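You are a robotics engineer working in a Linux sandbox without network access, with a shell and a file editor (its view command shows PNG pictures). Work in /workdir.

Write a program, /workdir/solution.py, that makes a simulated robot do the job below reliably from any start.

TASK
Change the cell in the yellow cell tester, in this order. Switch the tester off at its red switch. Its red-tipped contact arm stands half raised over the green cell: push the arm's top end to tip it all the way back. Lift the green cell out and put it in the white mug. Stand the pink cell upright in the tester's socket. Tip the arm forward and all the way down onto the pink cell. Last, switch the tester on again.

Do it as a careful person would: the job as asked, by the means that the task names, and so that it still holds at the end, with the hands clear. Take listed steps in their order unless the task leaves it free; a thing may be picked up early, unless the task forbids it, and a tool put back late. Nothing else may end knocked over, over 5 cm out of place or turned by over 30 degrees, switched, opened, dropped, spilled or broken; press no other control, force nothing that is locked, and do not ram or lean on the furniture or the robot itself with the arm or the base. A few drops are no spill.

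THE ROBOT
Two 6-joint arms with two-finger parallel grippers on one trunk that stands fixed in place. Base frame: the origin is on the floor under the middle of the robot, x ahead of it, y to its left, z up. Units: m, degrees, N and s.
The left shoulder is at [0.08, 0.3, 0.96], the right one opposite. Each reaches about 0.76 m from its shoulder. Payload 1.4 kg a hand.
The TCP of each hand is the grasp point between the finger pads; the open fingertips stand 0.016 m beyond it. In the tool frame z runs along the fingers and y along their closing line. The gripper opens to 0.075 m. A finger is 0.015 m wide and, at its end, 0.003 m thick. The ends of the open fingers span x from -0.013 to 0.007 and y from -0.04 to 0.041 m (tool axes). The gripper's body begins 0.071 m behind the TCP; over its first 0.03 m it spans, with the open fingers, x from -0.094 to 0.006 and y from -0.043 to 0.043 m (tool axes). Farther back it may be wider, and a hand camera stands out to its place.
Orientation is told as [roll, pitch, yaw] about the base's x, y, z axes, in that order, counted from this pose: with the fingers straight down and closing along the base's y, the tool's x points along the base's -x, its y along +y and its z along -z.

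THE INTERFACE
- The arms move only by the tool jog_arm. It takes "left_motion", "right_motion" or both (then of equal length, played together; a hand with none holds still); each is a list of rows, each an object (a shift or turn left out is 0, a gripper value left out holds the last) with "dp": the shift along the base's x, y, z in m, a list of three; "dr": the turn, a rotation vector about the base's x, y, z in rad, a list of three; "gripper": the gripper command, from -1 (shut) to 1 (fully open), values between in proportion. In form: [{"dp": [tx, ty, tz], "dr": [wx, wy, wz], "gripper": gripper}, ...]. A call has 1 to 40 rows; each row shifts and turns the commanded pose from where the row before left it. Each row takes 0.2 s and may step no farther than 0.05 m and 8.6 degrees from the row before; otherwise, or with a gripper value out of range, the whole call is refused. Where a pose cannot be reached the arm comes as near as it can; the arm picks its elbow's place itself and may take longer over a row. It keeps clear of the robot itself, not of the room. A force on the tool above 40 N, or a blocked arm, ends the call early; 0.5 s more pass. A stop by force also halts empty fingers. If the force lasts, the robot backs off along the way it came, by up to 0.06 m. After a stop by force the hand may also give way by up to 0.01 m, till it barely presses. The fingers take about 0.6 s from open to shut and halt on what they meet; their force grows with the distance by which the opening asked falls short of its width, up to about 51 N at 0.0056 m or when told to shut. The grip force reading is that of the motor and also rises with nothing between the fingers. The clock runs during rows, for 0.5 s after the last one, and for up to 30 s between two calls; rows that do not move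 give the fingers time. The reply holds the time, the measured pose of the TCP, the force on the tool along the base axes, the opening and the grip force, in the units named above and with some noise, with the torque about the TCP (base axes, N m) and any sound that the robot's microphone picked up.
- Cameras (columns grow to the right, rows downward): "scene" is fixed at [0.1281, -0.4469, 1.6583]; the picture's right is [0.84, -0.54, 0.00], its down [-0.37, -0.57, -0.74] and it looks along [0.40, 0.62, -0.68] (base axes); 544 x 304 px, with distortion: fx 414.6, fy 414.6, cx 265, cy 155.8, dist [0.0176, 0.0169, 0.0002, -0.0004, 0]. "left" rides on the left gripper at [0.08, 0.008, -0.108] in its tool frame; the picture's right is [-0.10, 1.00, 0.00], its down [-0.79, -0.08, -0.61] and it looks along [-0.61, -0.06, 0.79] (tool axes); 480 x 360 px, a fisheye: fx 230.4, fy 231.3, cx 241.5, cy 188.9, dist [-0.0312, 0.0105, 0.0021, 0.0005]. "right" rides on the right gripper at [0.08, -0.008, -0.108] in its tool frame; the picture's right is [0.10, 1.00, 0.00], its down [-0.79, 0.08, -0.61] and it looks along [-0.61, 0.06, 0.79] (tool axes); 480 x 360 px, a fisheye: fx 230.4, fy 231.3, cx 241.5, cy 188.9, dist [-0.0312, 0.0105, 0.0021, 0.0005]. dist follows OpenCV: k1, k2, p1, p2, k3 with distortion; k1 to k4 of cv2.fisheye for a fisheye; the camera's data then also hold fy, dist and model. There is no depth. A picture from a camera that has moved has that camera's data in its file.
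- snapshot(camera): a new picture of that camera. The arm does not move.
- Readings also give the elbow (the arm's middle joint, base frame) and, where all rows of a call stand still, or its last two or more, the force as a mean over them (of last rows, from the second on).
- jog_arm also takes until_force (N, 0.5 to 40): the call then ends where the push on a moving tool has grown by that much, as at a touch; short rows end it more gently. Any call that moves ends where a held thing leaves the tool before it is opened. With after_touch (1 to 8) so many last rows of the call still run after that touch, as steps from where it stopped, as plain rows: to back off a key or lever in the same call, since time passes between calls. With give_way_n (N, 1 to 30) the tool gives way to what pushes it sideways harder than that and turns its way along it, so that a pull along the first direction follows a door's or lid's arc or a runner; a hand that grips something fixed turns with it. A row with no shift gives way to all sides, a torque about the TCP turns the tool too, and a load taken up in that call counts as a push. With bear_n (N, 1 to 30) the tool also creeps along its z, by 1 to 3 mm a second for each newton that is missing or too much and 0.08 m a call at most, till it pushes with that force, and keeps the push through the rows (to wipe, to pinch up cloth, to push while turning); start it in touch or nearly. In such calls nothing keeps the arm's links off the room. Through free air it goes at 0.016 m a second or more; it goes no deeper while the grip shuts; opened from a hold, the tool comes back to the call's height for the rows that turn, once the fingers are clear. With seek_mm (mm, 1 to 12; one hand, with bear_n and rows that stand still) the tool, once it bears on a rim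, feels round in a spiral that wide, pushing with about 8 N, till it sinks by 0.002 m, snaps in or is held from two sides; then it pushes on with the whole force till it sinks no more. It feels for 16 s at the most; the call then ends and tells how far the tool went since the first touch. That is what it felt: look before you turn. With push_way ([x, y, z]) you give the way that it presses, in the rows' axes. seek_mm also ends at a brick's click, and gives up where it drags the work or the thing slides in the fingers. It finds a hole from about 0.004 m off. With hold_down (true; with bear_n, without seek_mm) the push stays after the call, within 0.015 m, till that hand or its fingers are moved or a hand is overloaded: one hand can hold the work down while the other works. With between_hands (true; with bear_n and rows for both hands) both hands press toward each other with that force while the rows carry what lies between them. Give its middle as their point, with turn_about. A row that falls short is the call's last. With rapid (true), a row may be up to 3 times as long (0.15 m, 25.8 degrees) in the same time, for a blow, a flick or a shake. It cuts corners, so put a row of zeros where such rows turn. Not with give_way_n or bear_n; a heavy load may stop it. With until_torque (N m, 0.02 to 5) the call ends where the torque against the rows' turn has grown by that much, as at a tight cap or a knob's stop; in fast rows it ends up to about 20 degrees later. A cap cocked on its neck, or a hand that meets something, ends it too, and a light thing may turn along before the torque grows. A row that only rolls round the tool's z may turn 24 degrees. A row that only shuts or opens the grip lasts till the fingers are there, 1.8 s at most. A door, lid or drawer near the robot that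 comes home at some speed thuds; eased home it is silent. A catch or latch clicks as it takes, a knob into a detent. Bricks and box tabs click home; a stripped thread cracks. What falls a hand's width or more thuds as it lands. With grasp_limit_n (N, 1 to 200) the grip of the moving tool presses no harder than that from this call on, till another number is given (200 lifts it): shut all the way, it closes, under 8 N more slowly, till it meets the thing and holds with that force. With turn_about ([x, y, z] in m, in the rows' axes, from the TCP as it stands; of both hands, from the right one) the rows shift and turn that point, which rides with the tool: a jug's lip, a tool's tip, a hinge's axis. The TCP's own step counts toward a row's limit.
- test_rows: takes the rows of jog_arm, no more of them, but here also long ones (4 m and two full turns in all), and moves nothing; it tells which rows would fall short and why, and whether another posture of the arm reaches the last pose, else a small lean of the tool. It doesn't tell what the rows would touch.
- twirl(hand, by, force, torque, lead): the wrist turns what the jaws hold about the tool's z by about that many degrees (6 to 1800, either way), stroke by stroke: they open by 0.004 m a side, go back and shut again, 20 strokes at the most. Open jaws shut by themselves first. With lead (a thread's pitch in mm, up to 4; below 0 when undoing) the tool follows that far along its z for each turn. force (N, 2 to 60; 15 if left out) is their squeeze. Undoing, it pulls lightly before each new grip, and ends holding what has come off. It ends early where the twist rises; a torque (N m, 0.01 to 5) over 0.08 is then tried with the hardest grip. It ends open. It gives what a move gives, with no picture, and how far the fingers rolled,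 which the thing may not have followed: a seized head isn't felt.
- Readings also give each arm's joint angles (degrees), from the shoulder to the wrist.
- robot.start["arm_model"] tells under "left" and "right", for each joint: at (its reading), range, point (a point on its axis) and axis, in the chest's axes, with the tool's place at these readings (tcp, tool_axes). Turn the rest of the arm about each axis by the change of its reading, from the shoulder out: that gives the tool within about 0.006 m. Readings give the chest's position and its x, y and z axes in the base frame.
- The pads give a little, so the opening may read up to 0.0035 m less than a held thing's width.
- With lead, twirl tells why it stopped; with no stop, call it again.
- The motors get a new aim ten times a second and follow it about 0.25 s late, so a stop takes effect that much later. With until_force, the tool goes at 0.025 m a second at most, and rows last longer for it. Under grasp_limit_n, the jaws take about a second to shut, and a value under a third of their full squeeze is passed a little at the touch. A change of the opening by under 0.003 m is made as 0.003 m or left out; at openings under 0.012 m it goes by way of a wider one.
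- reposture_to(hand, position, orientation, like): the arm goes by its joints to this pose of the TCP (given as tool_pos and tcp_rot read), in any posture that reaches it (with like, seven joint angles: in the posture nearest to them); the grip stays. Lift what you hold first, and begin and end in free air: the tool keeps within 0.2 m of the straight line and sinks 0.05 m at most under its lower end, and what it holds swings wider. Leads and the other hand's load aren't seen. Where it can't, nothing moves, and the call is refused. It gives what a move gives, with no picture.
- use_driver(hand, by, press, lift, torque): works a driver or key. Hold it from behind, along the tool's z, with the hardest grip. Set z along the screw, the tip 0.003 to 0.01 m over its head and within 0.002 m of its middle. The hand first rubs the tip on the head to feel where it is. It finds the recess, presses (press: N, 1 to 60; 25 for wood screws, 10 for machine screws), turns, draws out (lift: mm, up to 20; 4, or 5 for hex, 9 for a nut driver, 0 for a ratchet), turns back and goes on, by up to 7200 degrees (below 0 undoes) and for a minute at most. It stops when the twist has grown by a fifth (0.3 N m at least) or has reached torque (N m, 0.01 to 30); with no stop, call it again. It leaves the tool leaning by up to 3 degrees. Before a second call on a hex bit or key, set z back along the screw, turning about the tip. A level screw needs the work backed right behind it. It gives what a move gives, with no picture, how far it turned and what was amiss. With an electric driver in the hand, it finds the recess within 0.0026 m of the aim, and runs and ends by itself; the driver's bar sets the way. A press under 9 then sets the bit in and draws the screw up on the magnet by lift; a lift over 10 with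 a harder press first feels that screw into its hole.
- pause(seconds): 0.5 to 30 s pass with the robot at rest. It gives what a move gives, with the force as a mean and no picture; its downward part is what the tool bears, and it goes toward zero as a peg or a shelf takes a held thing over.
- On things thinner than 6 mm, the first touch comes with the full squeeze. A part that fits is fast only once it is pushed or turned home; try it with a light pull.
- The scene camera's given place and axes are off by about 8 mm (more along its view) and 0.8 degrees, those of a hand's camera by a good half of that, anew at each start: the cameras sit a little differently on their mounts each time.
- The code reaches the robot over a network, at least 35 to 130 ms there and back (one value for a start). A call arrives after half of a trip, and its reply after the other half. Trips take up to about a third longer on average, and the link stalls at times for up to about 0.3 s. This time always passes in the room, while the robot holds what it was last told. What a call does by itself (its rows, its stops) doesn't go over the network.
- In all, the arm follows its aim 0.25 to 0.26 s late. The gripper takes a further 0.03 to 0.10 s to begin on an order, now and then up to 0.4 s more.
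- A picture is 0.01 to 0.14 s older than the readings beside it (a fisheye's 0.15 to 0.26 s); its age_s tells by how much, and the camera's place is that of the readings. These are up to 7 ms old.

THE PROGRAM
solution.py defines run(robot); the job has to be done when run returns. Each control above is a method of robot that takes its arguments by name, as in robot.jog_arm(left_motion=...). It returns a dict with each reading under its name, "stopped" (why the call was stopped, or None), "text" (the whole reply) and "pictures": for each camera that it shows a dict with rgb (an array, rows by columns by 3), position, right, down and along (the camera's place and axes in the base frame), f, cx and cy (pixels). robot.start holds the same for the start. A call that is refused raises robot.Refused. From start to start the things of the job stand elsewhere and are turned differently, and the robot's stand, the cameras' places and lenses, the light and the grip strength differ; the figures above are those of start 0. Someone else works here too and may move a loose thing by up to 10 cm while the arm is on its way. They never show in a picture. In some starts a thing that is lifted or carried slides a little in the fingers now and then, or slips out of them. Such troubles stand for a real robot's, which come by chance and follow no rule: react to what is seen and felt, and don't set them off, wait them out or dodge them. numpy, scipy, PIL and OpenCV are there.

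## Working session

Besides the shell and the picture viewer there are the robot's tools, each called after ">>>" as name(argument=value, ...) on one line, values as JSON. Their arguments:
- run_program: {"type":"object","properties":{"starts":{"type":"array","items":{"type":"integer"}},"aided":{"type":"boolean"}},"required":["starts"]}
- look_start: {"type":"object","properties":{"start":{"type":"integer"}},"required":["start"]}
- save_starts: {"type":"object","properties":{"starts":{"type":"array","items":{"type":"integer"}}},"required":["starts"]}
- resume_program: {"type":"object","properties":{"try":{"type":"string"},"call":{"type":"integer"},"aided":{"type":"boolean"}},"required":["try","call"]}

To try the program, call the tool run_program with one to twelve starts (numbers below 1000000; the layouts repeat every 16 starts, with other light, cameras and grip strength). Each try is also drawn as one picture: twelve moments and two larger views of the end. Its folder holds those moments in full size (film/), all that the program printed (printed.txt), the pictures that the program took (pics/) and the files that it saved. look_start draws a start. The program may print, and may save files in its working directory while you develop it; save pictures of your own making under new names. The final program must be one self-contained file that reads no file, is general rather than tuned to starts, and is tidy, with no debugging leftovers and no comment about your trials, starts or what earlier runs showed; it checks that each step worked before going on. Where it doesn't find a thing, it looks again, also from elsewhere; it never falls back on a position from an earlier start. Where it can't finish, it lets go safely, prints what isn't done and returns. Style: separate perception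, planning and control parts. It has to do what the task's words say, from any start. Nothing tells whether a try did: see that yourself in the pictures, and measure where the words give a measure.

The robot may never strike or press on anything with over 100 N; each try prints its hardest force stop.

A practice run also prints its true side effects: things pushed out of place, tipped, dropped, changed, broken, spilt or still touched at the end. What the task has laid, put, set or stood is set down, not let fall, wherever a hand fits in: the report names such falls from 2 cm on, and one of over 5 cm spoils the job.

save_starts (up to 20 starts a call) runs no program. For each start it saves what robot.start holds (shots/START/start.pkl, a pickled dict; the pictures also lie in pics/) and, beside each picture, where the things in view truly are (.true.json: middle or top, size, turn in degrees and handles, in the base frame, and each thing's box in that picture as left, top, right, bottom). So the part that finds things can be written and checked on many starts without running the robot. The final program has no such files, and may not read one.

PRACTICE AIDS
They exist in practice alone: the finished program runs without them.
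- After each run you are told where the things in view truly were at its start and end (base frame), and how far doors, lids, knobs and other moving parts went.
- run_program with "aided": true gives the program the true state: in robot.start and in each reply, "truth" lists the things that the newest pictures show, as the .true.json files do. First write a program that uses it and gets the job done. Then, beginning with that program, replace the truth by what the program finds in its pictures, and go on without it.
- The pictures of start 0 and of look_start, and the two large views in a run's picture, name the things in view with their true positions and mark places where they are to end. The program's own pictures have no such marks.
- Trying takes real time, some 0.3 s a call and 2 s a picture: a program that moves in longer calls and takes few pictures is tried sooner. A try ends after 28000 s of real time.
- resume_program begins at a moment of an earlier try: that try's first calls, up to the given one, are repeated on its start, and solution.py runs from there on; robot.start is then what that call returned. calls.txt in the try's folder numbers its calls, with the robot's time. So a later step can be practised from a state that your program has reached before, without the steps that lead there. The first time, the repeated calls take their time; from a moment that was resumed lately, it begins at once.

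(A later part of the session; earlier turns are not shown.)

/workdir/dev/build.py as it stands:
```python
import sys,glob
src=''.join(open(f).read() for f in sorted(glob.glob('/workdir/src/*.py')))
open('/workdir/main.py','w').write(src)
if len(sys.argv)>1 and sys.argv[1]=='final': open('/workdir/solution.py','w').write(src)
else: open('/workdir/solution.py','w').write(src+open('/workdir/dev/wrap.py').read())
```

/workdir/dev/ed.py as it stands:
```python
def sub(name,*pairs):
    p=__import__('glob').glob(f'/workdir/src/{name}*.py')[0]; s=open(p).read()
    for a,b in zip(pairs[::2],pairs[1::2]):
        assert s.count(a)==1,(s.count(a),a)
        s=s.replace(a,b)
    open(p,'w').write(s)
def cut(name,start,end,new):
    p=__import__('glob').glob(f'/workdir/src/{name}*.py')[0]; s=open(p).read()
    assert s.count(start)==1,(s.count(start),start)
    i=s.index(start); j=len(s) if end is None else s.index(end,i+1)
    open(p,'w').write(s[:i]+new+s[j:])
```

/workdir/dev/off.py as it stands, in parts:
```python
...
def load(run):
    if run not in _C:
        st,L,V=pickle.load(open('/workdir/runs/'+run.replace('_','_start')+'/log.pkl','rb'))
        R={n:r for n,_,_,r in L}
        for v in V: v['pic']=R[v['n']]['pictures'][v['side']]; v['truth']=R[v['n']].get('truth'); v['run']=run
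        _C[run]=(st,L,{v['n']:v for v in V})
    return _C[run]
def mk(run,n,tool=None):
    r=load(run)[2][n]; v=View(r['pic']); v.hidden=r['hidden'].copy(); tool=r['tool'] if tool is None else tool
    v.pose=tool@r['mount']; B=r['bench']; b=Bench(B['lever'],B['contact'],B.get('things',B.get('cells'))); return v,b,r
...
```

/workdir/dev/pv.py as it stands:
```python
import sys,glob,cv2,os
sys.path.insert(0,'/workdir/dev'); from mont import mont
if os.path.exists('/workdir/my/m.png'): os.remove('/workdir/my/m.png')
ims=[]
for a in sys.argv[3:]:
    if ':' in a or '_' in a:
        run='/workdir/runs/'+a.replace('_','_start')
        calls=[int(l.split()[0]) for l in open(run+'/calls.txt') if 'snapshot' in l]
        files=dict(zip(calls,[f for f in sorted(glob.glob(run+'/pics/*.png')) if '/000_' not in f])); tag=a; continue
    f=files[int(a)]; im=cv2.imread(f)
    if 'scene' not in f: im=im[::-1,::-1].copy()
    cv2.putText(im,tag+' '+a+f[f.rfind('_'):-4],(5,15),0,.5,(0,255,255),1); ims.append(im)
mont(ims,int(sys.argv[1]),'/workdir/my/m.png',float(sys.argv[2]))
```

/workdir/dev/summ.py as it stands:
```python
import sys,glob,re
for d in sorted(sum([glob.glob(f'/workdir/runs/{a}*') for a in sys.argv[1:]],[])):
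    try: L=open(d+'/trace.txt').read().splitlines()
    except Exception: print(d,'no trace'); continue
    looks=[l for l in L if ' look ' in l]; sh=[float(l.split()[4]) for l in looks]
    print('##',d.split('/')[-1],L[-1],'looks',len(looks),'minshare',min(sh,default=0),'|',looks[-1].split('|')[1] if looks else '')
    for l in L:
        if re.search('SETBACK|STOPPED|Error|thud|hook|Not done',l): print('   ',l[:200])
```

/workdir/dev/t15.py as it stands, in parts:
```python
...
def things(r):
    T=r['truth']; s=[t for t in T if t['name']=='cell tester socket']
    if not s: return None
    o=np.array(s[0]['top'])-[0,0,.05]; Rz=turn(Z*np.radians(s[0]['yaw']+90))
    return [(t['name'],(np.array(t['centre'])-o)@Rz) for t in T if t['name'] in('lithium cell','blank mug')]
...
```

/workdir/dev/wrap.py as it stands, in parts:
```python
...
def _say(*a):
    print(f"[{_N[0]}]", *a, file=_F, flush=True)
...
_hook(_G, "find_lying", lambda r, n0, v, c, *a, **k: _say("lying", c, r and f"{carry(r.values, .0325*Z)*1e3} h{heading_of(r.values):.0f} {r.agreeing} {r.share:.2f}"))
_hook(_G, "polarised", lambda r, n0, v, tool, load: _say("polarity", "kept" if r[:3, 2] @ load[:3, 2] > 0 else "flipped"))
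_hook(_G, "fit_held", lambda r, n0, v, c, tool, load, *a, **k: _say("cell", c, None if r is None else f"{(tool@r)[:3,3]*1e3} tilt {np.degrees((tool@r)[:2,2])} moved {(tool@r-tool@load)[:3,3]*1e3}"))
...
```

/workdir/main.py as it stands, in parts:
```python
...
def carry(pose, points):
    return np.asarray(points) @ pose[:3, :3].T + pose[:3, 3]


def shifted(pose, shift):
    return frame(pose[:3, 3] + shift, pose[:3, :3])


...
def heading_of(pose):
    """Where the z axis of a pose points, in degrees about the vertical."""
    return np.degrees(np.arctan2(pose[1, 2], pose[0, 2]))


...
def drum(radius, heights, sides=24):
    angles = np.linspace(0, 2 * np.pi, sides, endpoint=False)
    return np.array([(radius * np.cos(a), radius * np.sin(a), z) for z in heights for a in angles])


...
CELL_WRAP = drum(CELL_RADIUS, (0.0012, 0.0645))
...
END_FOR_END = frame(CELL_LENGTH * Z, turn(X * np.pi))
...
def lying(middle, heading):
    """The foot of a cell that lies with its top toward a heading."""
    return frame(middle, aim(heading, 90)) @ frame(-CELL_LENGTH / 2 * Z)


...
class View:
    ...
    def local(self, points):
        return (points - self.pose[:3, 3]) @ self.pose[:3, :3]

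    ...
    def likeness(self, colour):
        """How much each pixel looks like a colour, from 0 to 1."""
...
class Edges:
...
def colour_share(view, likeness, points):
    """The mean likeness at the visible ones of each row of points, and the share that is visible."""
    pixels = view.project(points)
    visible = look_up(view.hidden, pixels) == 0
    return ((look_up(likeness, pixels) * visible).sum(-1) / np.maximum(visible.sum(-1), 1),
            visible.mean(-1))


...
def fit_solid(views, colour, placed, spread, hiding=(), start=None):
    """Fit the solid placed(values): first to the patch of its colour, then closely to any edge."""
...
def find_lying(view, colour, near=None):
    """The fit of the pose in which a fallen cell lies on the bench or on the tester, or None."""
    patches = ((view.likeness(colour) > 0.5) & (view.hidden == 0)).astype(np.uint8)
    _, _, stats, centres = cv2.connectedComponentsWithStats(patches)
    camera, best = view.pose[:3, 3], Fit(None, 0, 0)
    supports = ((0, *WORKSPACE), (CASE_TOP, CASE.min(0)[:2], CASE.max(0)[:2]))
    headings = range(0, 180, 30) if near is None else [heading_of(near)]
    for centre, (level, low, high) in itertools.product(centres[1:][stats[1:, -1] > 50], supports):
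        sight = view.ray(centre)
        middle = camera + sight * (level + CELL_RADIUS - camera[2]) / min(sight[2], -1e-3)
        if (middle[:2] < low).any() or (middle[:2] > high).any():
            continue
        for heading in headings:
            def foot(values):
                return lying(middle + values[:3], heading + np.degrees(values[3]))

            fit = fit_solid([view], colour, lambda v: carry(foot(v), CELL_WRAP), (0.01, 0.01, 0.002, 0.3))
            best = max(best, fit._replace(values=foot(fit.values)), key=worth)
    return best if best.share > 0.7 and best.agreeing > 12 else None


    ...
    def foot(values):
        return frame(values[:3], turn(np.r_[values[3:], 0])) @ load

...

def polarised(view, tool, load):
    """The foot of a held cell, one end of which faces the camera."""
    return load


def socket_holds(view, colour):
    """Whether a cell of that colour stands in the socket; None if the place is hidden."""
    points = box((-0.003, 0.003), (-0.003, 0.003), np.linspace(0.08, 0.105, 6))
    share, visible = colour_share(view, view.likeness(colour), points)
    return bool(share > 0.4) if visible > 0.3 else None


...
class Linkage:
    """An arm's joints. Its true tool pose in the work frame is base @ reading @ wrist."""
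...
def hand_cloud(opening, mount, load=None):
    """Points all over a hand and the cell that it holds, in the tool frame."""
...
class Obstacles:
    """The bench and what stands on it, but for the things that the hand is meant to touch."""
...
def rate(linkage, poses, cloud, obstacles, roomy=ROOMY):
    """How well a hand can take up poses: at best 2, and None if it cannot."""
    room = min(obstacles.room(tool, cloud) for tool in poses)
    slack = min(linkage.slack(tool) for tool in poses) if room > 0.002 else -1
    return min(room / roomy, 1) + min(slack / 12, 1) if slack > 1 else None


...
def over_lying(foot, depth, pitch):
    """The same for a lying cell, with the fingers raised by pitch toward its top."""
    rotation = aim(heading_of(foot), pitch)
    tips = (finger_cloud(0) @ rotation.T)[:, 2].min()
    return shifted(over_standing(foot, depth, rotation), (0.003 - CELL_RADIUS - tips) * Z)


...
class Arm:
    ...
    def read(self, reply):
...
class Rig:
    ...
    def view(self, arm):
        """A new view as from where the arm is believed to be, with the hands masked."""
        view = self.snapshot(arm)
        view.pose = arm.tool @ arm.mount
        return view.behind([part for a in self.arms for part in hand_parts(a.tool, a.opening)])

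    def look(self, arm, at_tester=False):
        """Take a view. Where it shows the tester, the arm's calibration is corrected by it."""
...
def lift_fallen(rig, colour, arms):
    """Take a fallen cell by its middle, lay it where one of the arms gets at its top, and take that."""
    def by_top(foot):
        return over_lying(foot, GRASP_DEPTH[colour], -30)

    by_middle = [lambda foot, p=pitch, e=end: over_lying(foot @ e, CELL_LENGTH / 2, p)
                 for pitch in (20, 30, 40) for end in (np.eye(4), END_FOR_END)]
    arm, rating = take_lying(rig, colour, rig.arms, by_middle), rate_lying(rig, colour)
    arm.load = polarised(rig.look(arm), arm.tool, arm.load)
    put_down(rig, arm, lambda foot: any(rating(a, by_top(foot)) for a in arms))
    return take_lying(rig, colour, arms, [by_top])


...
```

>>> run_program(starts=[0,1,2,7], aided=true)

```text
start 0: the program ran to its end; ended at 125 s after 60 calls; force stops 0; side effects: none; picture: runs/014_start0/film.png
truly, at the start (base frame, m): cell tester power switch middle [0.556, 0.011, 0.914], turned to 44.0 degrees (shut 0.0, open 44.0); cell tester contact arm middle [0.644, -0.03, 1.004], turned to 44.9 degrees (shut 0.0, open 100.0); lithium cell middle [0.63, -0.03, 0.943], turned 0.0 degrees; blank mug middle [0.615, -0.178, 0.907], turned 0.0 degrees; lithium cell middle [0.504, 0.202, 0.893], turned -34.0 degrees; cell tester socket top [0.63, -0.03, 0.91], turned -90.0 degrees; memory stick middle [0.556, -0.249, 0.864], turned -80.0 degrees; memory stick middle [0.537, -0.185, 0.864], turned -74.0 degrees; lithium cell middle [0.55, 0.16, 0.893], turned 0.0 degrees; brass nozzle middle [0.54, -0.5, 0.869], turned 0.0 degrees; unprogrammed circuit board middle [0.56,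 0.48, 0.866], turned -83.0 degrees; file dock start button middle [0.674, -0.284, 0.9], slid to -0.0 (shut 0.0, open 0.004); cell charger power switch middle [0.687, 0.244, 0.905], turned to -0.0 degrees (shut 0.0, open 44.0); programming jig start button middle [0.679, 0.41, 0.9], slid to -0.0 (shut 0.0, open 0.004); pasted circuit board middle [0.56, 0.58, 0.866], turned -90.0 degrees; ball bearing middle [0.54, -0.6, 0.865], turned 0.0 degrees
truly, at the end (base frame, m): cell tester power switch middle [0.547, 0.011, 0.905], turned to -0.0 degrees (shut 0.0, open 44.0); cell tester contact arm middle [0.671, -0.03, 1.013], turned to 100.0 degrees (shut 0.0, open 100.0); lithium cell middle [0.522, 0.156, 0.869], turned -121.0 degrees; blank mug middle [0.615, -0.178, 0.907], turned 0.0 degrees; lithium cell middle [0.504, 0.202, 0.893], turned -34.0 degrees; cell tester socket top [0.63, -0.03, 0.91], turned -90.0 degrees; lithium cell middle [0.55, 0.16, 0.893], turned 0.0 degrees; memory stick middle [0.556, -0.249, 0.864], turned -80.0 degrees; memory stick middle [0.537, -0.185, 0.864], turned -74.0 degrees; file dock start button middle [0.674, -0.284, 0.9], slid to -0.0 (shut 0.0, open 0.004); cell charger power switch middle [0.687, 0.244, 0.905], turned to -0.0 degrees (shut 0.0, open 44.0); unprogrammed circuit board middle [0.56, 0.48, 0.866], turned -83.0 degrees; programming jig start button middle [0.679, 0.41, 0.9], slid to -0.0 (shut 0.0, open 0.004); brass nozzle middle [0.54, -0.5, 0.869], turned 0.0 degrees; cell tester middle [0.607, -0.03, 0.918], turned -90.0 degrees; cell charger middle [0.757, 0.2, 0.918], turned -90.0 degrees
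truly, parts that move: cell tester power switch turns from 0 (shut) to 44 (open) degrees: 44 at the start, -0 to 44 on the way, -0 at the end; cell tester contact arm turns from 0 (shut) to 100 (open) degrees: 44.9 at the start, 44.8 to 100 on the way, 100 at the end; file dock start button slides from 0 (shut) to 4 (open) mm: -0 at the start, -0 to -0 on the way, -0 at the end; cell charger power switch turns from 0 (shut) to 44 (open) degrees: -0 at the start, -0 to -0 on the way, -0 at the end; programming jig start button slides from 0 (shut) to 4 (open) mm: -0 at the start, -0 to -0 on the way, -0 at the end; electronics bench second drawer slides from 0 (shut) to 340 (open) mm: 0 at the start, 0 to 0 on the way, 0 at the end; cell charger right contact arm turns from 0 (shut) to 100 (open) degrees: 100 at the start, 100 to 100 on the way, 100 at the end; cell charger left contact arm turns from 0 (shut) to 100 (open) degrees: 100 at the start, 100 to 100 on the way, 100 at the end
Stopped, as no hand can get there. Not done: put the green cell in the mug; stand the pink cell in the socket; lower the contact arm onto the pink cell; switch the tester on; make sure that it all holds

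start 1: the program ran to its end; ended at 340 s after 158 calls; force stops 0; side effects: cell tipped; picture: runs/014_start1/film.png
truly, at the start (base frame, m): cell tester power switch middle [0.556, 0.011, 0.914], turned to 44.0 degrees (shut 0.0, open 44.0); cell tester contact arm middle [0.644, -0.03, 1.004], turned to 44.9 degrees (shut 0.0, open 100.0); lithium cell middle [0.63, -0.03, 0.943], turned 0.0 degrees; blank mug middle [0.615, -0.178, 0.907], turned 0.0 degrees; lithium cell middle [0.598, 0.102, 0.893], turned 88.0 degrees; cell tester socket top [0.63, -0.03, 0.91], turned -90.0 degrees; memory stick middle [0.556, -0.249, 0.864], turned -80.0 degrees; memory stick middle [0.537, -0.185, 0.864], turned -74.0 degrees; lithium cell middle [0.55, 0.16, 0.893], turned 0.0 degrees; brass nozzle middle [0.54, -0.5, 0.869], turned 0.0 degrees; unprogrammed circuit board middle [0.56, 0.48, 0.866], turned -83.0 degrees; file dock start button middle [0.674, -0.284, 0.9], slid to -0.0 (shut 0.0, open 0.004); cell charger power switch middle [0.687, 0.244, 0.905], turned to -0.0 degrees (shut 0.0, open 44.0); programming jig start button middle [0.679, 0.41, 0.9], slid to -0.0 (shut 0.0, open 0.004); pasted circuit board middle [0.56, 0.58, 0.866], turned -90.0 degrees; ball bearing middle [0.54, -0.6, 0.865], turned 0.0 degrees
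truly, at the end (base frame, m): cell tester power switch middle [0.547, 0.011, 0.905], turned to -0.0 degrees (shut 0.0, open 44.0); cell tester contact arm middle [0.671, -0.03, 1.013], turned to 100.0 degrees (shut 0.0, open 100.0); blank mug middle [0.615, -0.178, 0.907], turned 0.0 degrees; lithium cell middle [0.509, 0.248, 0.869], turned 91.0 degrees; cell tester socket top [0.63, -0.03, 0.91], turned -90.0 degrees; lithium cell middle [0.55, 0.16, 0.893], turned 0.0 degrees; memory stick middle [0.556, -0.249, 0.864], turned -80.0 degrees; memory stick middle [0.537, -0.185, 0.864], turned -74.0 degrees; file dock start button middle [0.674, -0.284, 0.9], slid to -0.0 (shut 0.0, open 0.004); cell charger power switch middle [0.687, 0.244, 0.905], turned to -0.0 degrees (shut 0.0, open 44.0); brass nozzle middle [0.54, -0.5, 0.869], turned 0.0 degrees; unprogrammed circuit board middle [0.56, 0.48, 0.866], turned -83.0 degrees; cell tester middle [0.607, -0.03, 0.918], turned -90.0 degrees; programming jig start button middle [0.679, 0.41, 0.9], slid to -0.0 (shut 0.0, open 0.004); cell charger middle [0.757, 0.2, 0.918], turned -90.0 degrees; cell charger left contact arm middle [0.828, 0.245, 1.014], turned to 100.0 degrees (shut 0.0, open 100.0)
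truly, parts that move: cell tester power switch turns from 0 (shut) to 44 (open) degrees: 44 at the start, 0 to 44 on the way, -0 at the end; cell tester contact arm turns from 0 (shut) to 100 (open) degrees: 44.9 at the start, 44.8 to 100 on the way, 100 at the end; file dock start button slides from 0 (shut) to 4 (open) mm: -0 at the start, -0 to -0 on the way, -0 at the end; cell charger power switch turns from 0 (shut) to 44 (open) degrees: -0 at the start, -0 to -0 on the way, -0 at the end; programming jig start button slides from 0 (shut) to 4 (open) mm: -0 at the start, -0 to -0 on the way, -0 at the end; electronics bench second drawer slides from 0 (shut) to 340 (open) mm: 0 at the start, 0 to 0 on the way, 0 at the end; cell charger right contact arm turns from 0 (shut) to 100 (open) degrees: 100 at the start, 100 to 100 on the way, 100 at the end; cell charger left contact arm turns from 0 (shut) to 100 (open) degrees: 100 at the start, 100 to 100 on the way, 100 at the end
Stopped, as no hand can get there. Not done: stand the pink cell in the socket; lower the contact arm onto the pink cell; switch the tester on; make sure that it all holds

start 2: the program ran to its end; ended at 171 s after 84 calls; force stops 0; side effects: cell tipped; picture: runs/014_start2/film.png
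truly, at the start (base frame, m): cell tester power switch middle [0.556, 0.011, 0.914], turned to 44.0 degrees (shut 0.0, open 44.0); cell tester contact arm middle [0.644, -0.03, 1.004], turned to 44.9 degrees (shut 0.0, open 100.0); lithium cell middle [0.63, -0.03, 0.943], turned 0.0 degrees; blank mug middle [0.615, -0.178, 0.907], turned 0.0 degrees; lithium cell middle [0.507, 0.056, 0.893], turned -45.0 degrees; cell tester socket top [0.63, -0.03, 0.91], turned -90.0 degrees; memory stick middle [0.556, -0.249, 0.864], turned -80.0 degrees; memory stick middle [0.537, -0.185, 0.864], turned -74.0 degrees; lithium cell middle [0.55, 0.16, 0.893], turned 0.0 degrees; unprogrammed circuit board middle [0.56, 0.48, 0.866], turned -83.0 degrees; brass nozzle middle [0.54, -0.5, 0.869], turned 0.0 degrees; cell charger power switch middle [0.687, 0.244, 0.905], turned to -0.0 degrees (shut 0.0, open 44.0); programming jig start button middle [0.679, 0.41, 0.9], slid to -0.0 (shut 0.0, open 0.004); pasted circuit board middle [0.56, 0.58, 0.866], turned -90.0 degrees; ball bearing middle [0.54, -0.6, 0.865], turned 0.0 degrees; cell tester middle [0.607, -0.03, 0.918], turned -90.0 degrees
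truly, at the end (base frame, m): cell tester power switch middle [0.547, 0.011, 0.905], turned to -0.0 degrees (shut 0.0, open 44.0); cell tester contact arm middle [0.671, -0.03, 1.013], turned to 100.0 degrees (shut 0.0, open 100.0); blank mug middle [0.615, -0.178, 0.907], turned 0.0 degrees; lithium cell middle [0.676, -0.35, 0.869], turned -164.0 degrees; cell tester socket top [0.63, -0.03, 0.91], turned -90.0 degrees; lithium cell middle [0.55, 0.16, 0.893], turned 0.0 degrees; memory stick middle [0.556, -0.249, 0.864], turned -80.0 degrees; memory stick middle [0.537, -0.185, 0.864], turned -74.0 degrees; file dock start button middle [0.674, -0.284, 0.9], slid to -0.0 (shut 0.0, open 0.004); cell charger power switch middle [0.687, 0.244, 0.905], turned to -0.0 degrees (shut 0.0, open 44.0); unprogrammed circuit board middle [0.56, 0.48, 0.866], turned -83.0 degrees; programming jig start button middle [0.679, 0.41, 0.9], slid to -0.0 (shut 0.0, open 0.004); cell tester middle [0.607, -0.03, 0.918], turned -90.0 degrees; brass nozzle middle [0.54, -0.5, 0.869], turned 0.0 degrees; cell charger middle [0.757, 0.2, 0.918], turned -90.0 degrees; cell charger left contact arm middle [0.828, 0.245, 1.014], turned to 100.0 degrees (shut 0.0, open 100.0)
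truly, parts that move: cell tester power switch turns from 0 (shut) to 44 (open) degrees: 44 at the start, -0 to 44 on the way, -0 at the end; cell tester contact arm turns from 0 (shut) to 100 (open) degrees: 44.9 at the start, 44.8 to 100 on the way, 100 at the end; cell charger power switch turns from 0 (shut) to 44 (open) degrees: -0 at the start, -0 to -0 on the way, -0 at the end; programming jig start button slides from 0 (shut) to 4 (open) mm: -0 at the start, -0 to -0 on the way, -0 at the end; cell charger left contact arm turns from 0 (shut) to 100 (open) degrees: 100 at the start, 100 to 100 on the way, 100 at the end; file dock start button slides from 0 (shut) to 4 (open) mm: -0 at the start, -0 to -0 on the way, -0 at the end; electronics bench second drawer slides from 0 (shut) to 340 (open) mm: 0 at the start, 0 to 0 on the way, 0 at the end; cell charger right contact arm turns from 0 (shut) to 100 (open) degrees: 100 at the start, 100 to 100 on the way, 100 at the end
Stopped, as no hand can get there. Not done: stand the pink cell in the socket; lower the contact arm onto the pink cell; switch the tester on; make sure that it all holds

start 7: the program ran to its end; ended at 385 s after 194 calls; force stops 0; side effects: none; picture: runs/014_start7/film.png
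truly, at the start (base frame, m): cell tester power switch middle [0.556, 0.061, 0.914], turned to 44.0 degrees (shut 0.0, open 44.0); cell tester contact arm middle [0.644, 0.02, 1.004], turned to 44.9 degrees (shut 0.0, open 100.0); lithium cell middle [0.63, 0.02, 0.943], turned 0.0 degrees; blank mug middle [0.615, -0.128, 0.907], turned 0.0 degrees; lithium cell middle [0.578, 0.143, 0.893], turned 174.0 degrees; cell tester socket top [0.63, 0.02, 0.91], turned -90.0 degrees; lithium cell middle [0.55, 0.21, 0.893], turned 0.0 degrees; memory stick middle [0.556, -0.199, 0.864], turned -80.0 degrees; memory stick middle [0.537, -0.135, 0.864], turned -74.0 degrees; unprogrammed circuit board middle [0.56, 0.53, 0.866], turned -83.0 degrees; cell charger power switch middle [0.687, 0.294, 0.905], turned to -0.0 degrees (shut 0.0, open 44.0); ball bearing middle [0.54, -0.55, 0.865], turned 0.0 degrees; programming jig start button middle [0.679, 0.46, 0.9], slid to -0.0 (shut 0.0, open 0.004); cell tester middle [0.607, 0.02, 0.918], turned -90.0 degrees; electronics bench second drawer middle [0.642, 0.07, 0.746], slid to 0.0 (shut 0.0, open 0.34); pasted circuit board middle [0.56, 0.63, 0.866], turned -90.0 degrees
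truly, at the end (base frame, m): cell tester power switch middle [0.557, 0.061, 0.914], turned to 44.0 degrees (shut 0.0, open 44.0); cell tester contact arm middle [0.636, 0.02, 0.982], turned to 0.3 degrees (shut 0.0, open 100.0); lithium cell middle [0.624, -0.106, 0.896], turned 2.0 degrees; blank mug middle [0.614, -0.128, 0.907], turned 0.0 degrees; lithium cell middle [0.632, 0.019, 0.943], turned 119.0 degrees; cell tester socket top [0.631, 0.02, 0.91], turned -90.0 degrees; lithium cell middle [0.55, 0.21, 0.893], turned 0.0 degrees; memory stick middle [0.556, -0.199, 0.864], turned -80.0 degrees; memory stick middle [0.537, -0.135, 0.864], turned -74.0 degrees; cell charger power switch middle [0.687, 0.294, 0.905], turned to -0.0 degrees (shut 0.0, open 44.0); file dock start button middle [0.674, -0.234, 0.9], slid to -0.0 (shut 0.0, open 0.004); brass nozzle middle [0.54, -0.45, 0.869], turned 0.0 degrees; cell tester middle [0.608, 0.02, 0.918], turned -90.0 degrees; programming jig start button middle [0.679, 0.46, 0.9], slid to -0.0 (shut 0.0, open 0.004); unprogrammed circuit board middle [0.56, 0.53, 0.866], turned -83.0 degrees; cell charger middle [0.757, 0.25, 0.918], turned -90.0 degrees
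truly, parts that move: cell tester power switch turns from 0 (shut) to 44 (open) degrees: 44 at the start, 0 to 44 on the way, 44 at the end; cell tester contact arm turns from 0 (shut) to 100 (open) degrees: 44.9 at the start, 0.1 to 100 on the way, 0.3 at the end; cell charger power switch turns from 0 (shut) to 44 (open) degrees: -0 at the start, -0 to -0 on the way, -0 at the end; programming jig start button slides from 0 (shut) to 4 (open) mm: -0 at the start, -0 to -0 on the way, -0 at the end; electronics bench second drawer slides from 0 (shut) to 340 (open) mm: 0 at the start, 0 to 0 on the way, 0 at the end; electronics bench third drawer slides from 0 (shut) to 340 (open) mm: 0 at the start, 0 to 0 on the way, 0 at the end; cell charger left contact arm turns from 0 (shut) to 100 (open) degrees: 100 at the start, 100 to 100 on the way, 100 at the end; file dock start button slides from 0 (shut) to 4 (open) mm: -0 at the start, -0 to -0 on the way, -0 at the end
```

```bash
cd /workdir && python3 dev/summ.py 014; for r in 0 1 2 7; do echo "### $r"; grep -A400 HARNESS runs/014_start$r/trace.txt | grep -v "search\|measure\|find \(blue\|mug\)\| look \| lit " | sed 's/switch=/s/; s/arm=/a/; s/  */ /g; s/\[ /[/g; s/ \]/]/g' | cut -c1-150 | head -$([ $r = 1 ] && echo 60 || ([ $r = 7 ] && echo 62 || echo 16)); done
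```

```text
## 014_start0 [60] end 15:28:10 266 s real 11 cpu looks 10 minshare 0.8 |  switch=-0.0 arm=100.0 c630,-30,943 m615,-178,907 c504,202,893 c550,160,893
    [50] SETBACK the green cell is not in the hand
    [54] SETBACK no hand can get there
    [56] SETBACK no hand can get there
    [58] SETBACK no hand can get there
    [60] SETBACK no hand can get there
## 014_start1 [158] end 15:34:35 647 s real 49 cpu looks 29 minshare 0.84 |  switch=-0.0 arm=100.0 c614,-161,873/90 m615,-178,907 c504,247,895/78 c550,160,893
    [73] SETBACK the pink cell is not in the hand
    [86] SETBACK no hand can get there
    [105] SETBACK no hand can get there
    [124] SETBACK no hand can get there
    [143] SETBACK no hand can get there
## 014_start2 [84] end 15:29:09 322 s real 14 cpu looks 18 minshare 0.77 |  switch=-0.0 arm=100.0 c623,-156,896/36 m615,-178,907 c507,56,893 c550,160,893
    [74] SETBACK the pink cell is not in the hand
    [78] SETBACK no hand can get there
    [80] SETBACK no hand can get there
    [82] SETBACK no hand can get there
    [84] SETBACK no hand can get there
## 014_start7 [194] end 15:35:43 716 s real 27 cpu looks 54 minshare 0.0 |  switch=44.0 arm=0.3 c624,-106,896/33 m614,-128,907 c632,19,943 c550,210,893
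    [77] SETBACK the pink cell is not in the hand
### 0
[41] HARNESS green [-125. 160. 0.] 318
[42] travel r [-115.4 154. 93.5] h66 p54 gap [-2.6 -0.5 -1.9] 0.7 F[-4.4 -2.1 -1.6]
[43] slide r [-115.4 154. 68.5] h66 p54 gap [1.4 1.4 6.9] 0.6 F[0. -0.6 -0.4]
[44] settle 1 gap [0.7 1.3 0.7] 0.7 F[-4.1 -3. -3.]
[45] slide r [-115.4 154. 53.5] h66 p54 gap [-0.3 -0. -2.7] 0.1 F[-1.5 -1. 0.5]
[46] press 1 gap [-1. -0.8 -2.7] 0.4 F[2. 1.3 1.8] along 2.7
[47] grip r 0.07 0.0696
[48] slide r [-137.8 102.5 95.5] h66 p54 gap [-2.8 -1.7 -2.5] 0.5 F[4.5 3.7 -0.8]
[50] grip r 0 0.0
[50] SETBACK the green cell is not in the hand
[51] slide r [-138.6 101.9 165.1] h67 p54 gap [-0.4 -0.4 -1.3] 0.3 F[-5.5 -2.3 -0.9]
[52] travel r [-191.3 -219.2 217.9] h18 p38 gap [-0.8 2.4 -2.] 0.8 F[2.7 0.5 1.2]
[54] find green None
[54] lying green [-107. 185.5 9.2] h149 26 1.00
[54] find green None
[54] lying green [-108.3 189.9 9.1] h149 14 0.93
### 1
[66] HARNESS pink [-125. 320. 0.] 356
[67] travel l [-113. 319.3 86.6] h3 p22 gap [-0.8 -1.6 -0.2] 0.3 F[5.6 -0.4 0.2]
[68] slide l [-113. 319.3 61.6] h3 p22 gap [1.4 1.6 1.] 0.5 F[2.2 0.1 0.]
[68] settle 0 gap [1.4 1.6 1.] 0.5 F[2.2 0.1 0.]
[69] slide l [-113. 319.3 46.6] h3 p22 gap [-0.6 0.4 0.4] 0.2 F[0.7 0.7 1.8]
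[69] press 0 gap [-0.6 0.4 0.4] 0.2 F[0.7 0.7 1.8] along -0.4
[70] grip l 0.07 0.0697
[71] slide l [-139. 317.4 110.3] h3 p22 gap [-2.1 -0.4 -3.5] 0.6 F[-0. 1.1 -3.2]
[73] grip l 0 0.0
[73] SETBACK the pink cell is not in the hand
[74] slide l [-137.6 318. 188.] h4 p23 gap [-1. -0. 1.4] 0.1 F[-5.8 -0.1 -3.6]
[75] travel l [-194.9 279. 222.8] h-19 p38 gap [-0. -0.6 -3.4] 0.6 F[1.9 1.6 1.8]
[77] find pink None
[77] lying pink [-106.7 321.4 9.] h-2 26 0.87
[77] find pink None
[77] lying pink None
[77] survey {'blue': '[-79.5 189.7 -0.]', 'mug': '[-14. -128.7 -0.4]', 'pink': '[-139.2 322.5 9.]'} 24 | s-0.0 a100.0 c614,-161,873/90 m615,-178,907 c
[77] ===== stand the pink cell in the socket
[78] grip l 0.046 0.0465
[79] travel l [-106.7 321.4 90.3] h-2 p20 gap [-0. 0.2 0.1] 0.2 F[0.4 -0.4 1.]
[80] lying pink [-108.1 322.2 9.2] h-2 52 1.00
[81] slide l [-108.1 322.2 32.5] h-2 p20 gap [0.3 -1. 2.4] 0.2 F[-0.6 0.2 1.7]
[81] settle 0 gap [0.3 -1. 2.4] 0.2 F[-0.6 0.2 1.7]
[82] slide l [-108.1 322.2 17.5] h-2 p20 gap [-1. -0.3 -1.7] 0.2 F[-2.9 0.6 2.6]
[83] press 1 gap [-1. -0.3 -1.6] 0.2 F[-1.1 0.4 4.1] along 1.6
[84] grip l 0 0.0175
[85] slide l [-106.6 322. 58.7] h-2 p20 gap [0.8 0.2 2.3] 0.2 F[-0.5 -0.4 -3.]
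[85] settle 0 gap [0.8 0.2 2.3] 0.2 F[-0.5 -0.4 -3.]
[86] polarity kept
[86] SETBACK no hand can get there
[87] slide l [-106.9 321.6 125.8] h-3 p20 gap [1.2 0.2 2.3] 0.5 F[-6.8 0.4 -3.5]
[88] travel l [-191.3 279.9 222.4] h-19 p39 gap [-0.2 -1.3 -0.7] 0.2 F[4. -1.1 2.2]
[90] survey {'blue': '[-79.4 190.1 0.1]', 'mug': '[-14.3 -128.3 -0.5]'} 28 | s-0.0 a100.0 c614,-161,873/90 m615,-178,907 c439,251,1074/72 c550,160,893
[90] ===== stand the pink cell in the socket
[91] travel l [-125. 280.1 60.4] h-0 p20 gap [-0.7 0. 1.] 0.2 F[-4.4 1.4 -1.1]
[93] slide l [-125. 280.1 32.4] h-0 p20 gap [1.4 -0.1 3.6] 0.3 F[0.5 0.3 2.3]
[93] settle 0 gap [1.4 -0.1 3.6] 0.3 F[0.5 0.3 2.3]
[94] slide l [-125. 280.1 17.4] h-0 p20 gap [-0.6 0.9 -1.8] 0.4 F[0.7 -0.6 2.7]
[95] press 1 gap [-0.5 0.8 -1.6] 0.3 F[-1.7 -0.5 2.4] along 1.6
[96] grip l 0.046 0.046
[97] slide l [-148.3 274.6 85.5] h-6 p20 gap [-1. 1.8 -2.6] 0.3 F[0.2 -0.6 -2.1]
[97] grip l 0.046 0.0465
[98] travel l [-125. 280. 90.4] h0 p20 gap [0.7 -0.1 0.4] 0.4 F[-4.1 -0.8 -1.]
[99] lying pink [-125.9 277.8 8.8] h1 51 1.00
[100] slide l [-125.9 277.8 32.] h1 p20 gap [-0.1 -0.8 -0.] 0.2 F[-0. 0.6 1.2]
[100] settle 0 gap [-0.1 -0.8 -0.] 0.2 F[-0. 0.6 1.2]
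[101] slide l [-125.9 277.8 17.] h1 p20 gap [0.4 0.3 -1.9] 0.2 F[0.9 0.7 3.1]
[102] press 1 gap [0.4 0.3 -1.7] 0.3 F[-0.3 -0.3 3.8] along 1.7
[103] grip l 0 0.0173
[104] slide l [-125. 277.6 58.8] h0 p20 gap [0.8 -0.3 -0.7] 0.2 F[-0.3 0.3 -1.8]
[104] settle 0 gap [0.8 -0.3 -0.7] 0.2 F[-0.3 0.3 -1.8]
[105] polarity kept
[105] SETBACK no hand can get there
[106] slide l [-125.2 277.9 128.3] h0 p20 gap [-0.7 0.1 3.7] 0.2 F[-3.9 0.1 -2.4]
[107] travel l [-190.5 279. 221.7] h-19 p39 gap [1.4 -0.8 -1.6] 0.2 F[3.4 -0.9 1.6]
[109] survey {'blue': '[-79.1 190.1 0.]', 'mug': '[-14.8 -128.5 -0.3]'} 28 | s-0.0 a100.0 c614,-161,873/90 m615,-178,907 c438,250,1076/72 c550,160,893
[109] ===== stand the pink cell in the socket
[110] travel l [-125. 280. 60.4] h-0 p20 gap [-0.2 0.6 2.3] 0.3 F[-6.5 0.7 -1.2]
[112] slide l [-125. 280. 32.4] h-0 p20 gap [1.2 0. 3.8] 0.6 F[0.8 -1.4 0.9]
[112] settle 0 gap [1.2 0. 3.8] 0.6 F[0.8 -1.4 0.9]
### 2
[67] HARNESS pink [-125. -360. 0.] 276
[68] travel r [-122.4 -369.3 89.7] h14 p48 gap [1.8 -2.2 4.] 0.7 F[-3.9 1.7 0.1]
[69] slide r [-122.4 -369.3 64.7] h14 p48 gap [0.4 -1. 2.] 0.4 F[-0.1 -0. 1.6]
[69] settle 0 gap [0.4 -1. 2.] 0.4 F[-0.1 -0. 1.6]
[70] slide r [-122.4 -369.3 49.7] h14 p48 gap [0.3 -0.5 -0.1] 0.2 F[0.4 0.6 1.2]
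[70] press 0 gap [0.3 -0.5 -0.1] 0.2 F[0.4 0.6 1.2] along 0.1
[71] grip r 0.07 0.0697
[72] slide r [-172.3 -381.6 96.3] h14 p48 gap [-2.4 0.7 -3.2] 1.1 F[3.6 -0.5 -0.4]
[74] grip r 0 0.0
[74] SETBACK the pink cell is not in the hand
[75] slide r [-172.7 -381.2 169.5] h14 p48 gap [0.6 -0.1 -1.3] 0.4 F[-0.1 0.2 -2.4]
[76] travel r [-191.6 -220.4 226.6] h21 p39 gap [-0.7 0. -1.7] 0.6 F[-0.2 -0.1 -2.1]
[78] find pink None
[78] lying pink None
[78] find pink None
[78] lying pink [45.5 -317. 9.1] h102 19 0.90
### 7
[68] HARNESS pink [-100. 360. 0.] 16
[70] travel l [-89.8 362.8 88.6] h1 p22 gap [-0.3 -0.8 2.7] 0.5 F[6.4 2. 0.6]
[71] slide l [-89.8 362.8 63.6] h1 p22 gap [-0.4 -1.1 -0.6] 0.1 F[5.5 1.8 0.8]
[71] settle 0 gap [-0.4 -1.1 -0.6] 0.1 F[5.5 1.8 0.8]
[72] slide l [-89.8 362.8 48.6] h1 p22 gap [-0.9 -0.7 -1.5] 0.3 F[2.4 1.4 4.]
[73] press 1 gap [-0.9 -0.4 -1.5] 0.3 F[1.6 0.2 3.6] along 1.5
[74] grip l 0.07 0.0696
[75] slide l [-116. 362.5 114.5] h1 p23 gap [-0.8 -0.3 -2.7] 0.8 F[1.9 -0.3 -1.3]
[77] grip l 0 0.0
[77] SETBACK the pink cell is not in the hand
[78] slide l [-114.2 362.4 191.6] h1 p24 gap [1. 0.5 -1.3] 0.2 F[-6.1 -0.8 -3.2]
[79] travel l [-188.6 230.8 221.3] h-14 p38 gap [0.8 1.9 -0.2] 0.8 F[3.5 -0.6 2.7]
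[81] find pink [-135.4 351.1 0.2] 20 0.83
[81] lying pink [-112.1 360.7 9.2] h24 24 1.00
[81] find pink None
[81] lying pink None
[81] survey {'blue': '[-80.3 190.1 0.2]', 'mug': '[-15.5 -130. 1.2]', 'pink': '[-141.8 347.7 9.2]'} 25 | s-0.0 a100.0 c624,-106,896/33 m614,-128,907 c
[81] ===== stand the pink cell in the socket
[82] grip l 0.046 0.0456
[83] travel l [-112.1 360.7 90.4] h24 p20 gap [0.6 -0.1 -3.5] 0.5 F[-2.5 -0.4 -0.6]
[84] lying pink [-110.4 360.7 9.6] h24 49 1.00
[85] slide l [-110.4 360.7 32.8] h24 p20 gap [-0.8 -0.5 1.5] 0.3 F[1.2 0.8 1.5]
[85] settle 0 gap [-0.8 -0.5 1.5] 0.3 F[1.2 0.8 1.5]
[86] slide l [-110.4 360.7 17.8] h24 p20 gap [-0.4 -0.5 -2.8] 0.3 F[2.1 0.6 2.9]
[88] press 2 gap [-0.1 -0.3 -2.3] 0.2 F[3. 1.1 5.6] along 2.3
[89] grip l 0 0.0174
[90] slide l [-110.1 362.3 59.9] h25 p20 gap [1.1 -0.3 3.7] 0.6 F[1.2 -1. -1.9]
[90] settle 0 gap [1.1 -0.3 3.7] 0.6 F[1.2 -1. -1.9]
[91] polarity kept
[92] travel l [-124.9 280. 60.4] h90 p20 gap [-1.1 1. 0.] 0.4 F[-1.5 1.9 -1.2]
[94] slide l [-124.9 280. 32.4] h90 p20 gap [0.6 0.3 0.4] 0.3 F[0.3 0.1 1.3]
[94] settle 0 gap [0.6 0.3 0.4] 0.3 F[0.3 0.1 1.3]
[95] slide l [-124.9 280. 17.4] h90 p20 gap [0. -0.5 -2.2] 0.2 F[1.8 -0.6 2.2]
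[97] press 2 gap [-0.3 -0.5 -1.3] 0.2 F[4.8 -0.7 3.3] along 1.3
[98] grip l 0.046 0.0461
[99] slide l [-116.2 256.2 86.2] h82 p20 gap [0.1 -1.6 -0.8] 0.3 F[-4.7 0.8 -1.6]
[99] grip l 0.046 0.0463
[100] travel l [-124.3 299.5 89.9] h-92 p30 gap [-0.2 -1.2 -3.4] 0.6 F[-0.4 -1.6 0.1]
[101] lying pink [-124.2 278.2 9.4] h85 40 0.91
[102] slide l [-122.6 297.7 32.1] h-95 p30 gap [-0.3 1.5 -1.] 0.1 F[-0.1 1.2 2.2]
[102] settle 0 gap [-0.3 1.5 -1.] 0.1 F[-0.1 1.2 2.2]
[103] slide l [-122.6 297.7 17.1] h-95 p30 gap [0.1 1.1 -11.6] 1.3 F[1.7 1.3 6.]
[108] press 5 gap [0. 0.9 -9.1] 1.6 F[3.2 4.7 11.6] along 9.1
[109] grip l 0 0.0175
[110] slide l [-133.7 296.6 65.3] h-99 p31 gap [-0.3 0.4 1.5] 0.4 F[0.3 0.2 -1.9]
[110] settle 0 gap [-0.3 0.4 1.5] 0.4 F[0.3 0.2 -1.9]
[111] cell pink [-137.9 246.3 57.5] tilt [4.5 57.] moved [0.1 2.1 3.]
[113] travel l [-8. 3.7 148.8] h-27 p61 gap [3.4 -0.5 5.5] 1.5 F[-6.2 2.5 -1.6]
[114] travel r [-112.4 -92.5 214.2] h43 p45 gap [0.1 -0. 0.6] 0.3 F[-5.5 -2.9 -3.3]
[117] cell pink [1.3 0.6 92.4] tilt [1.8 -1.3] moved [-0.9 0.8 1.]
[118] slide l [-8. 3.5 131.6] h-27 p63 gap [-0.3 -1.3 5.5] 0.8 F[6.5 -2.1 0.4]
[120] cell pink [-1.1 1.6 76.8] tilt [0.7 -0.7] moved [-0.5 0.3 -0.1]
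[127] settle 7 gap [2.1 -0.8 2.1] 0.9 F[-1.2 0. -1.6]
[129] cell pink [-1.7 1. 76.7] tilt [0.4 -0.1] moved [0.2 -0.1 0.]
[130] settle 1 gap [-0.1 -0.2 0.4] 0.6 F[0.7 -0.4 -0.3]
[132] cell pink [0.8 -0.1 79.] tilt [-1.1 0.5] moved [0.6 -0.3 0.1]
[134] settle 2 gap [0.5 -0.2 -0.1] 1.0 F[-1. 0.2 -1.7]
[136] cell pink [-1. 0.7 79.3] tilt [0.4 -0.2] moved [-0.5 0.3 -0.]
[137] settle 1 gap [-0.3 -0.1 -1.7] 0.7 F[0.2 -0.8 -0.3]
[138] slide l [-7.6 3.5 98.7] h-27 p63 gap [-0.6 -0.2 -0.3] 0.2 F[0.6 -0.9 0.9]
[138] press 0 gap [-0.6 -0.2 -1.3] 0.2 F[0.6 -0.9 0.9] along 1.3
[140] grip l 0.046 0.0455
```

```bash
cd /workdir && python3 dev/pv.py 3 1.0 014_1 80 86 105 014_7 91 101 111
```

```text
(no output)
```

View /workdir/my/m.png

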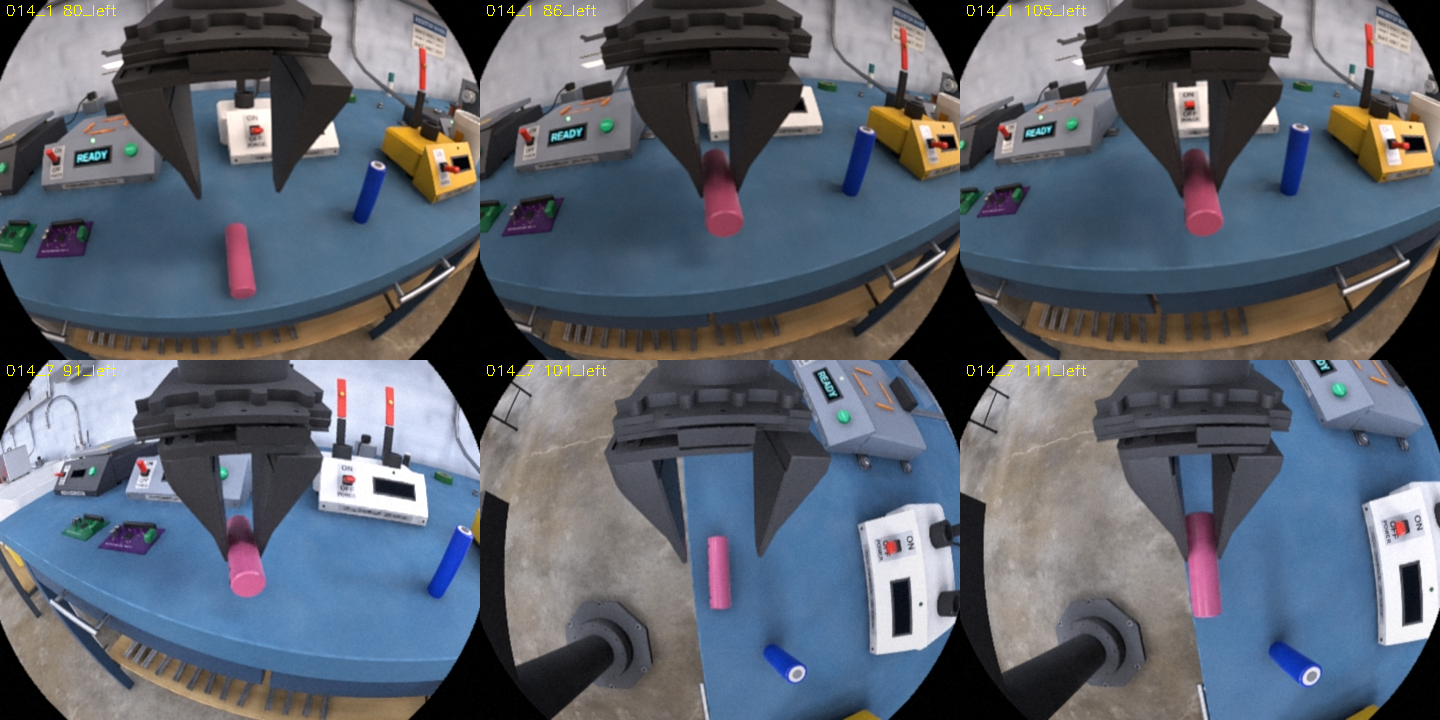

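```bash
cd /workdir && python3 - <<'EOF'
exec(open('/workdir/dev/ed.py').read())
cut('b_','def polarised(','def socket_holds(','''def polarised(view, colour, tool, load):
    """The true foot of a held cell that is seen end on: its bottom has its colour, its top is bare."""
    near, far = sorted([load, load @ END_FOR_END], key=lambda end: view.local((tool @ end)[:3, 3])[2])
    face = carry(tool @ near, drum(0.004, [0]))
    return near if colour_share(view, view.likeness(colour), face)[0] > 0.6 else far


''')
sub('b_','''            fit = fit_solid([view], colour, lambda v: carry(foot(v), CELL_WRAP), (0.01, 0.01, 0.002, 0.3))
''','''            fit = fit_solid([view], colour, lambda v: carry(foot(v), CELL_WRAP),
                            (0.01, 0.01, 0.002 if near is None else 0.008, 0.3))
''')
sub('f_','polarised(rig.look(arm), arm.tool, arm.load)','polarised(rig.look(arm), colour, arm.tool, arm.load)')
s=open('/workdir/dev/wrap.py').read().replace('lambda r, n0, v, tool, load: _say("polarity"','lambda r, n0, v, c, tool, load: _say("polarity"'); open('/workdir/dev/wrap.py','w').write(s)
EOF
python3 dev/build.py; cat > dev/t31.py <<'EOF'
exec(open('/workdir/dev/off.py').read())
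for run,n,c in (('014_1',80,'pink'),('014_1',99,'pink'),('014_7',84,'pink'),('014_7',101,'pink')):
    v,b,r=mk(run,n); f=find_lying(v,c,b.things[c]); print(run,n,carry(f.values,.0325*Z)*1e3,heading_of(f.values),f.agreeing,f.share)
for run,n in (('014_1',86),('014_1',105),('014_7',91)):
    v,b,r=mk(run,n); print((polarised(v,'pink',r['tool'],r['load'])[:3,2]@r['load'][:3,2]), colour_share(v,v.likeness('pink'),carry(r['tool']@r['load'],drum(.004,[0]))))
for run,n in (('014_1',86),('014_7',91)):
    st,L,V=load(run); v,b,r=mk(run,n); mount=r['mount']
    K={s:Linkage(st,s) for s in('left','right')}
    for s in K: K[s].base=[x for x in V.values() if x['side']==s and x['n']<=n][-1]['base']
    ob=Obstacles(b,[],['bench']); cloud=hand_cloud(.046,mount)
    def ok(s,T,h=.07): return rate(K[s],[T,shifted(T,h*Z)],cloud,ob) is not None
    print(run,' '*8+''.join('|' if h%90==0 else ' ' for h in range(-180,180,10)))
    for s,pos in [('left',(-.125,.36)),('left',(-.125,.28)),('left',(-.1,.32)),('left',(-.125,.12)),('right',(-.125,-.08)),('right',(-.125,-.28)),('right',(-.1,-.32))]:
        feet=[lying((*pos,.0092),h) for h in range(-180,180,10)]
        print(f'{s[0]}{str(pos):16}',*[''.join('x' if ok(s,over_lying(f,d,p)) else '.' for f in feet) for d,p in ((.0325,20),(.0325,5),(.013,-30),(.013,-20))])
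EOF
python3 dev/t31.py
```

```text
014_1 80 [-108.2  322.2    9.2] -2.3434384941980437 52 1.0
014_1 99 [-125.7  277.7    8.5] 0.5324183976767684 51 1.0
014_7 84 [-110.6  360.7    9.9] 23.856931300589476 49 1.0
014_7 101 [-124.3  277.7   13.7] 85.76055289979568 42 0.9130434782608695
1.0000000000000002 (np.float64(1.0), np.float64(1.0))
1.0 (np.float64(1.0), np.float64(1.0))
1.0 (np.float64(1.0), np.float64(1.0))
014_1         |        |        |        |        
l(-0.125, 0.36)   ..........xxxxxxxxxxxxxxxxxx........ .......xxxxxxxxxxxxxxxxxxxxxxxx..... ......xxxx..................xxxx.... ......xxxx..................xxxx....
l(-0.125, 0.28)   .........xxxxxxxxxxxxxxxxxx......... ......xxxxxxxxxx....xxxxxxxxxx...... .....xxxx..................xxxx..... .....xxxx..................xxxx.....
l(-0.1, 0.32)     ..........xxxxxxxxxxxxxxxx.......... .................................... .....xxx....................xxx..... ......xx....................xxx.....
l(-0.125, 0.12)   ..........xxxxxxxxxxxx.............. .................................... ...xxx.............................. ...xxx..............................
r(-0.125, -0.08)  ..............xxxxxxxxxxxxx......... .................................... ........xxx....................xxx.. ........xxx....................xxx..
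r(-0.125, -0.28)  ..........xxxxxxxxxxxxxxxxx......... ......xxxxxxxxx.......xxxxxxxx...... .....xxxx...................xxxx.... .....xxxx...................xxx.....
r(-0.1, -0.32)    ..........xxxxxxxxxxxxxxxx.......... .................................... .....xxx....................xxx..... .....xxx....................xxx.....
014_7         |        |        |        |        
l(-0.125, 0.36)   ...........xxxxxxxxxxxxxxxxx........ .......xxxxxxx...........xxxxxx..... ......xxxx...................xxx.... .......xxx...................xxx....
l(-0.125, 0.28)   .........xxxxxxxxxxxxxxxxxxx........ ......xxxxxxxxxxxxxxxxxxxxxxxx...... .....xxxx...................xxx..... .....xxxx...................xxx.....
l(-0.1, 0.32)     ...........xxxxxxxxxxxxxxxx......... .................................... ......xx.....................xxx.... ......xx.....................xxx....
l(-0.125, 0.12)   .........xxxxxxxxxxxxxxx............ .................................... ....xxx............................. ....xxx.............................
r(-0.125, -0.08)  ................xxxxxxxxxx.......... .................................... ........xxx.....................xx.. ........xxx.....................xx..
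r(-0.125, -0.28)  .........xxxxxxxxxxxxxxxxxxx........ .......xxxxxxxxxxxxxxxxxxxxxxxx..... ......xxxx..................xxxx.... ......xxxx..................xxxx....
r(-0.1, -0.32)    ..........xxxxxxxxxxxxxxxxx......... .................................... .....xxxx...................xxx..... ......xxx...................xxx.....
```

```bash
cd /workdir && sed -i 's/def ok(s,T,h=.07)/def ok(s,T,h=.045)/; s/((.0325,20),(.0325,5),(.013,-30),(.013,-20))/((.0325,10),(.0325,15),(.013,-30),(.013,-35))/' dev/t31.py && python3 dev/t31.py | tail -16
```

```text
014_1         |        |        |        |        
l(-0.125, 0.36)   .......xxxxxxxxxxxxxxxxxxxxxxxx..... .......xxxxxxxxxxxxxxxxxxxxxxx...... ......xxxx..................xxxx.... ......xxxx..................xxxx....
l(-0.125, 0.28)   ......xxxxxxxxxxxxxxxxxxxxxxxx...... .......xxxxxxxxxxxxxxxxxxxxxx....... .....xxxx..................xxxx..... .....xxxx..................xxxx.....
l(-0.1, 0.32)     ........xxxxxxxxxxxxxxxxxxxxx....... .........xxxxxxxxxxxxxxxxxxx........ .....xxx....................xxx..... .....xxx....................xxx.....
l(-0.125, 0.12)   .................................... .........xxxxxxxxxxxxxx............. ...xxx.............................. ...xxx..............................
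r(-0.125, -0.08)  .................................... .............xxxxxxxxxxxxxxx........ ........xxx....................xxx.. ........xxx....................xxx..
r(-0.125, -0.28)  .......xxxxxxxxxxxxxxxxxxxxxxx...... .......xxxxxxxxxxxxxxxxxxxxxxx...... .....xxxx..................xxxxx.... .....xxxx...................xxxx....
r(-0.1, -0.32)    .........xxxxxxxxxxxxxxxxxx......... .........xxxxxxxxxxxxxxxxxx......... .....xxx...................xxxx..... .....xxx...................xxxx.....
014_7         |        |        |        |        
l(-0.125, 0.36)   ........xxxxxxxxxxxxxxxxxxxxxxx..... ........xxxxxxxxxxxxxxxxxxxxxx...... ......xxxx..................xxxx.... ......xxxx...................xxx....
l(-0.125, 0.28)   .......xxxxxxxxxxxxxxxxxxxxxxx...... .......xxxxxxxxxxxxxxxxxxxxxxx...... .....xxxx..................xxxx..... .....xxxx..................xxxxx....
l(-0.1, 0.32)     .........xxxxxxxxxxxxxxxxxxxx....... ..........xxxxxxxxxxxxxxxxxx........ ......xx....................xxxx.... ......xx....................xxxx....
l(-0.125, 0.12)   .......xxxxxxxxxxxxxxxxxxx.......... .......xxxxxxxxxxxxxxxxxx........... ....xxx............................. ...xxxx.............................
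r(-0.125, -0.08)  .................................... ..................xxxxxxx........... ........xxx....................xxx.. ........xxx....................xxx..
r(-0.125, -0.28)  .......xxxxxxxxxxxxxxxxxxxxxxxx..... .......xxxxxxxxxxxxxxxxxxxxxxxx..... ......xxxx..................xxxx.... ......xxxx..................xxxx....
r(-0.1, -0.32)    .......xxxxxxxxxxxxxxxxxxxxxxx...... .........xxxxxxxxxxxxxxxxxxx........ .....xxxx...................xxx..... .....xxxx...................xxx.....
```

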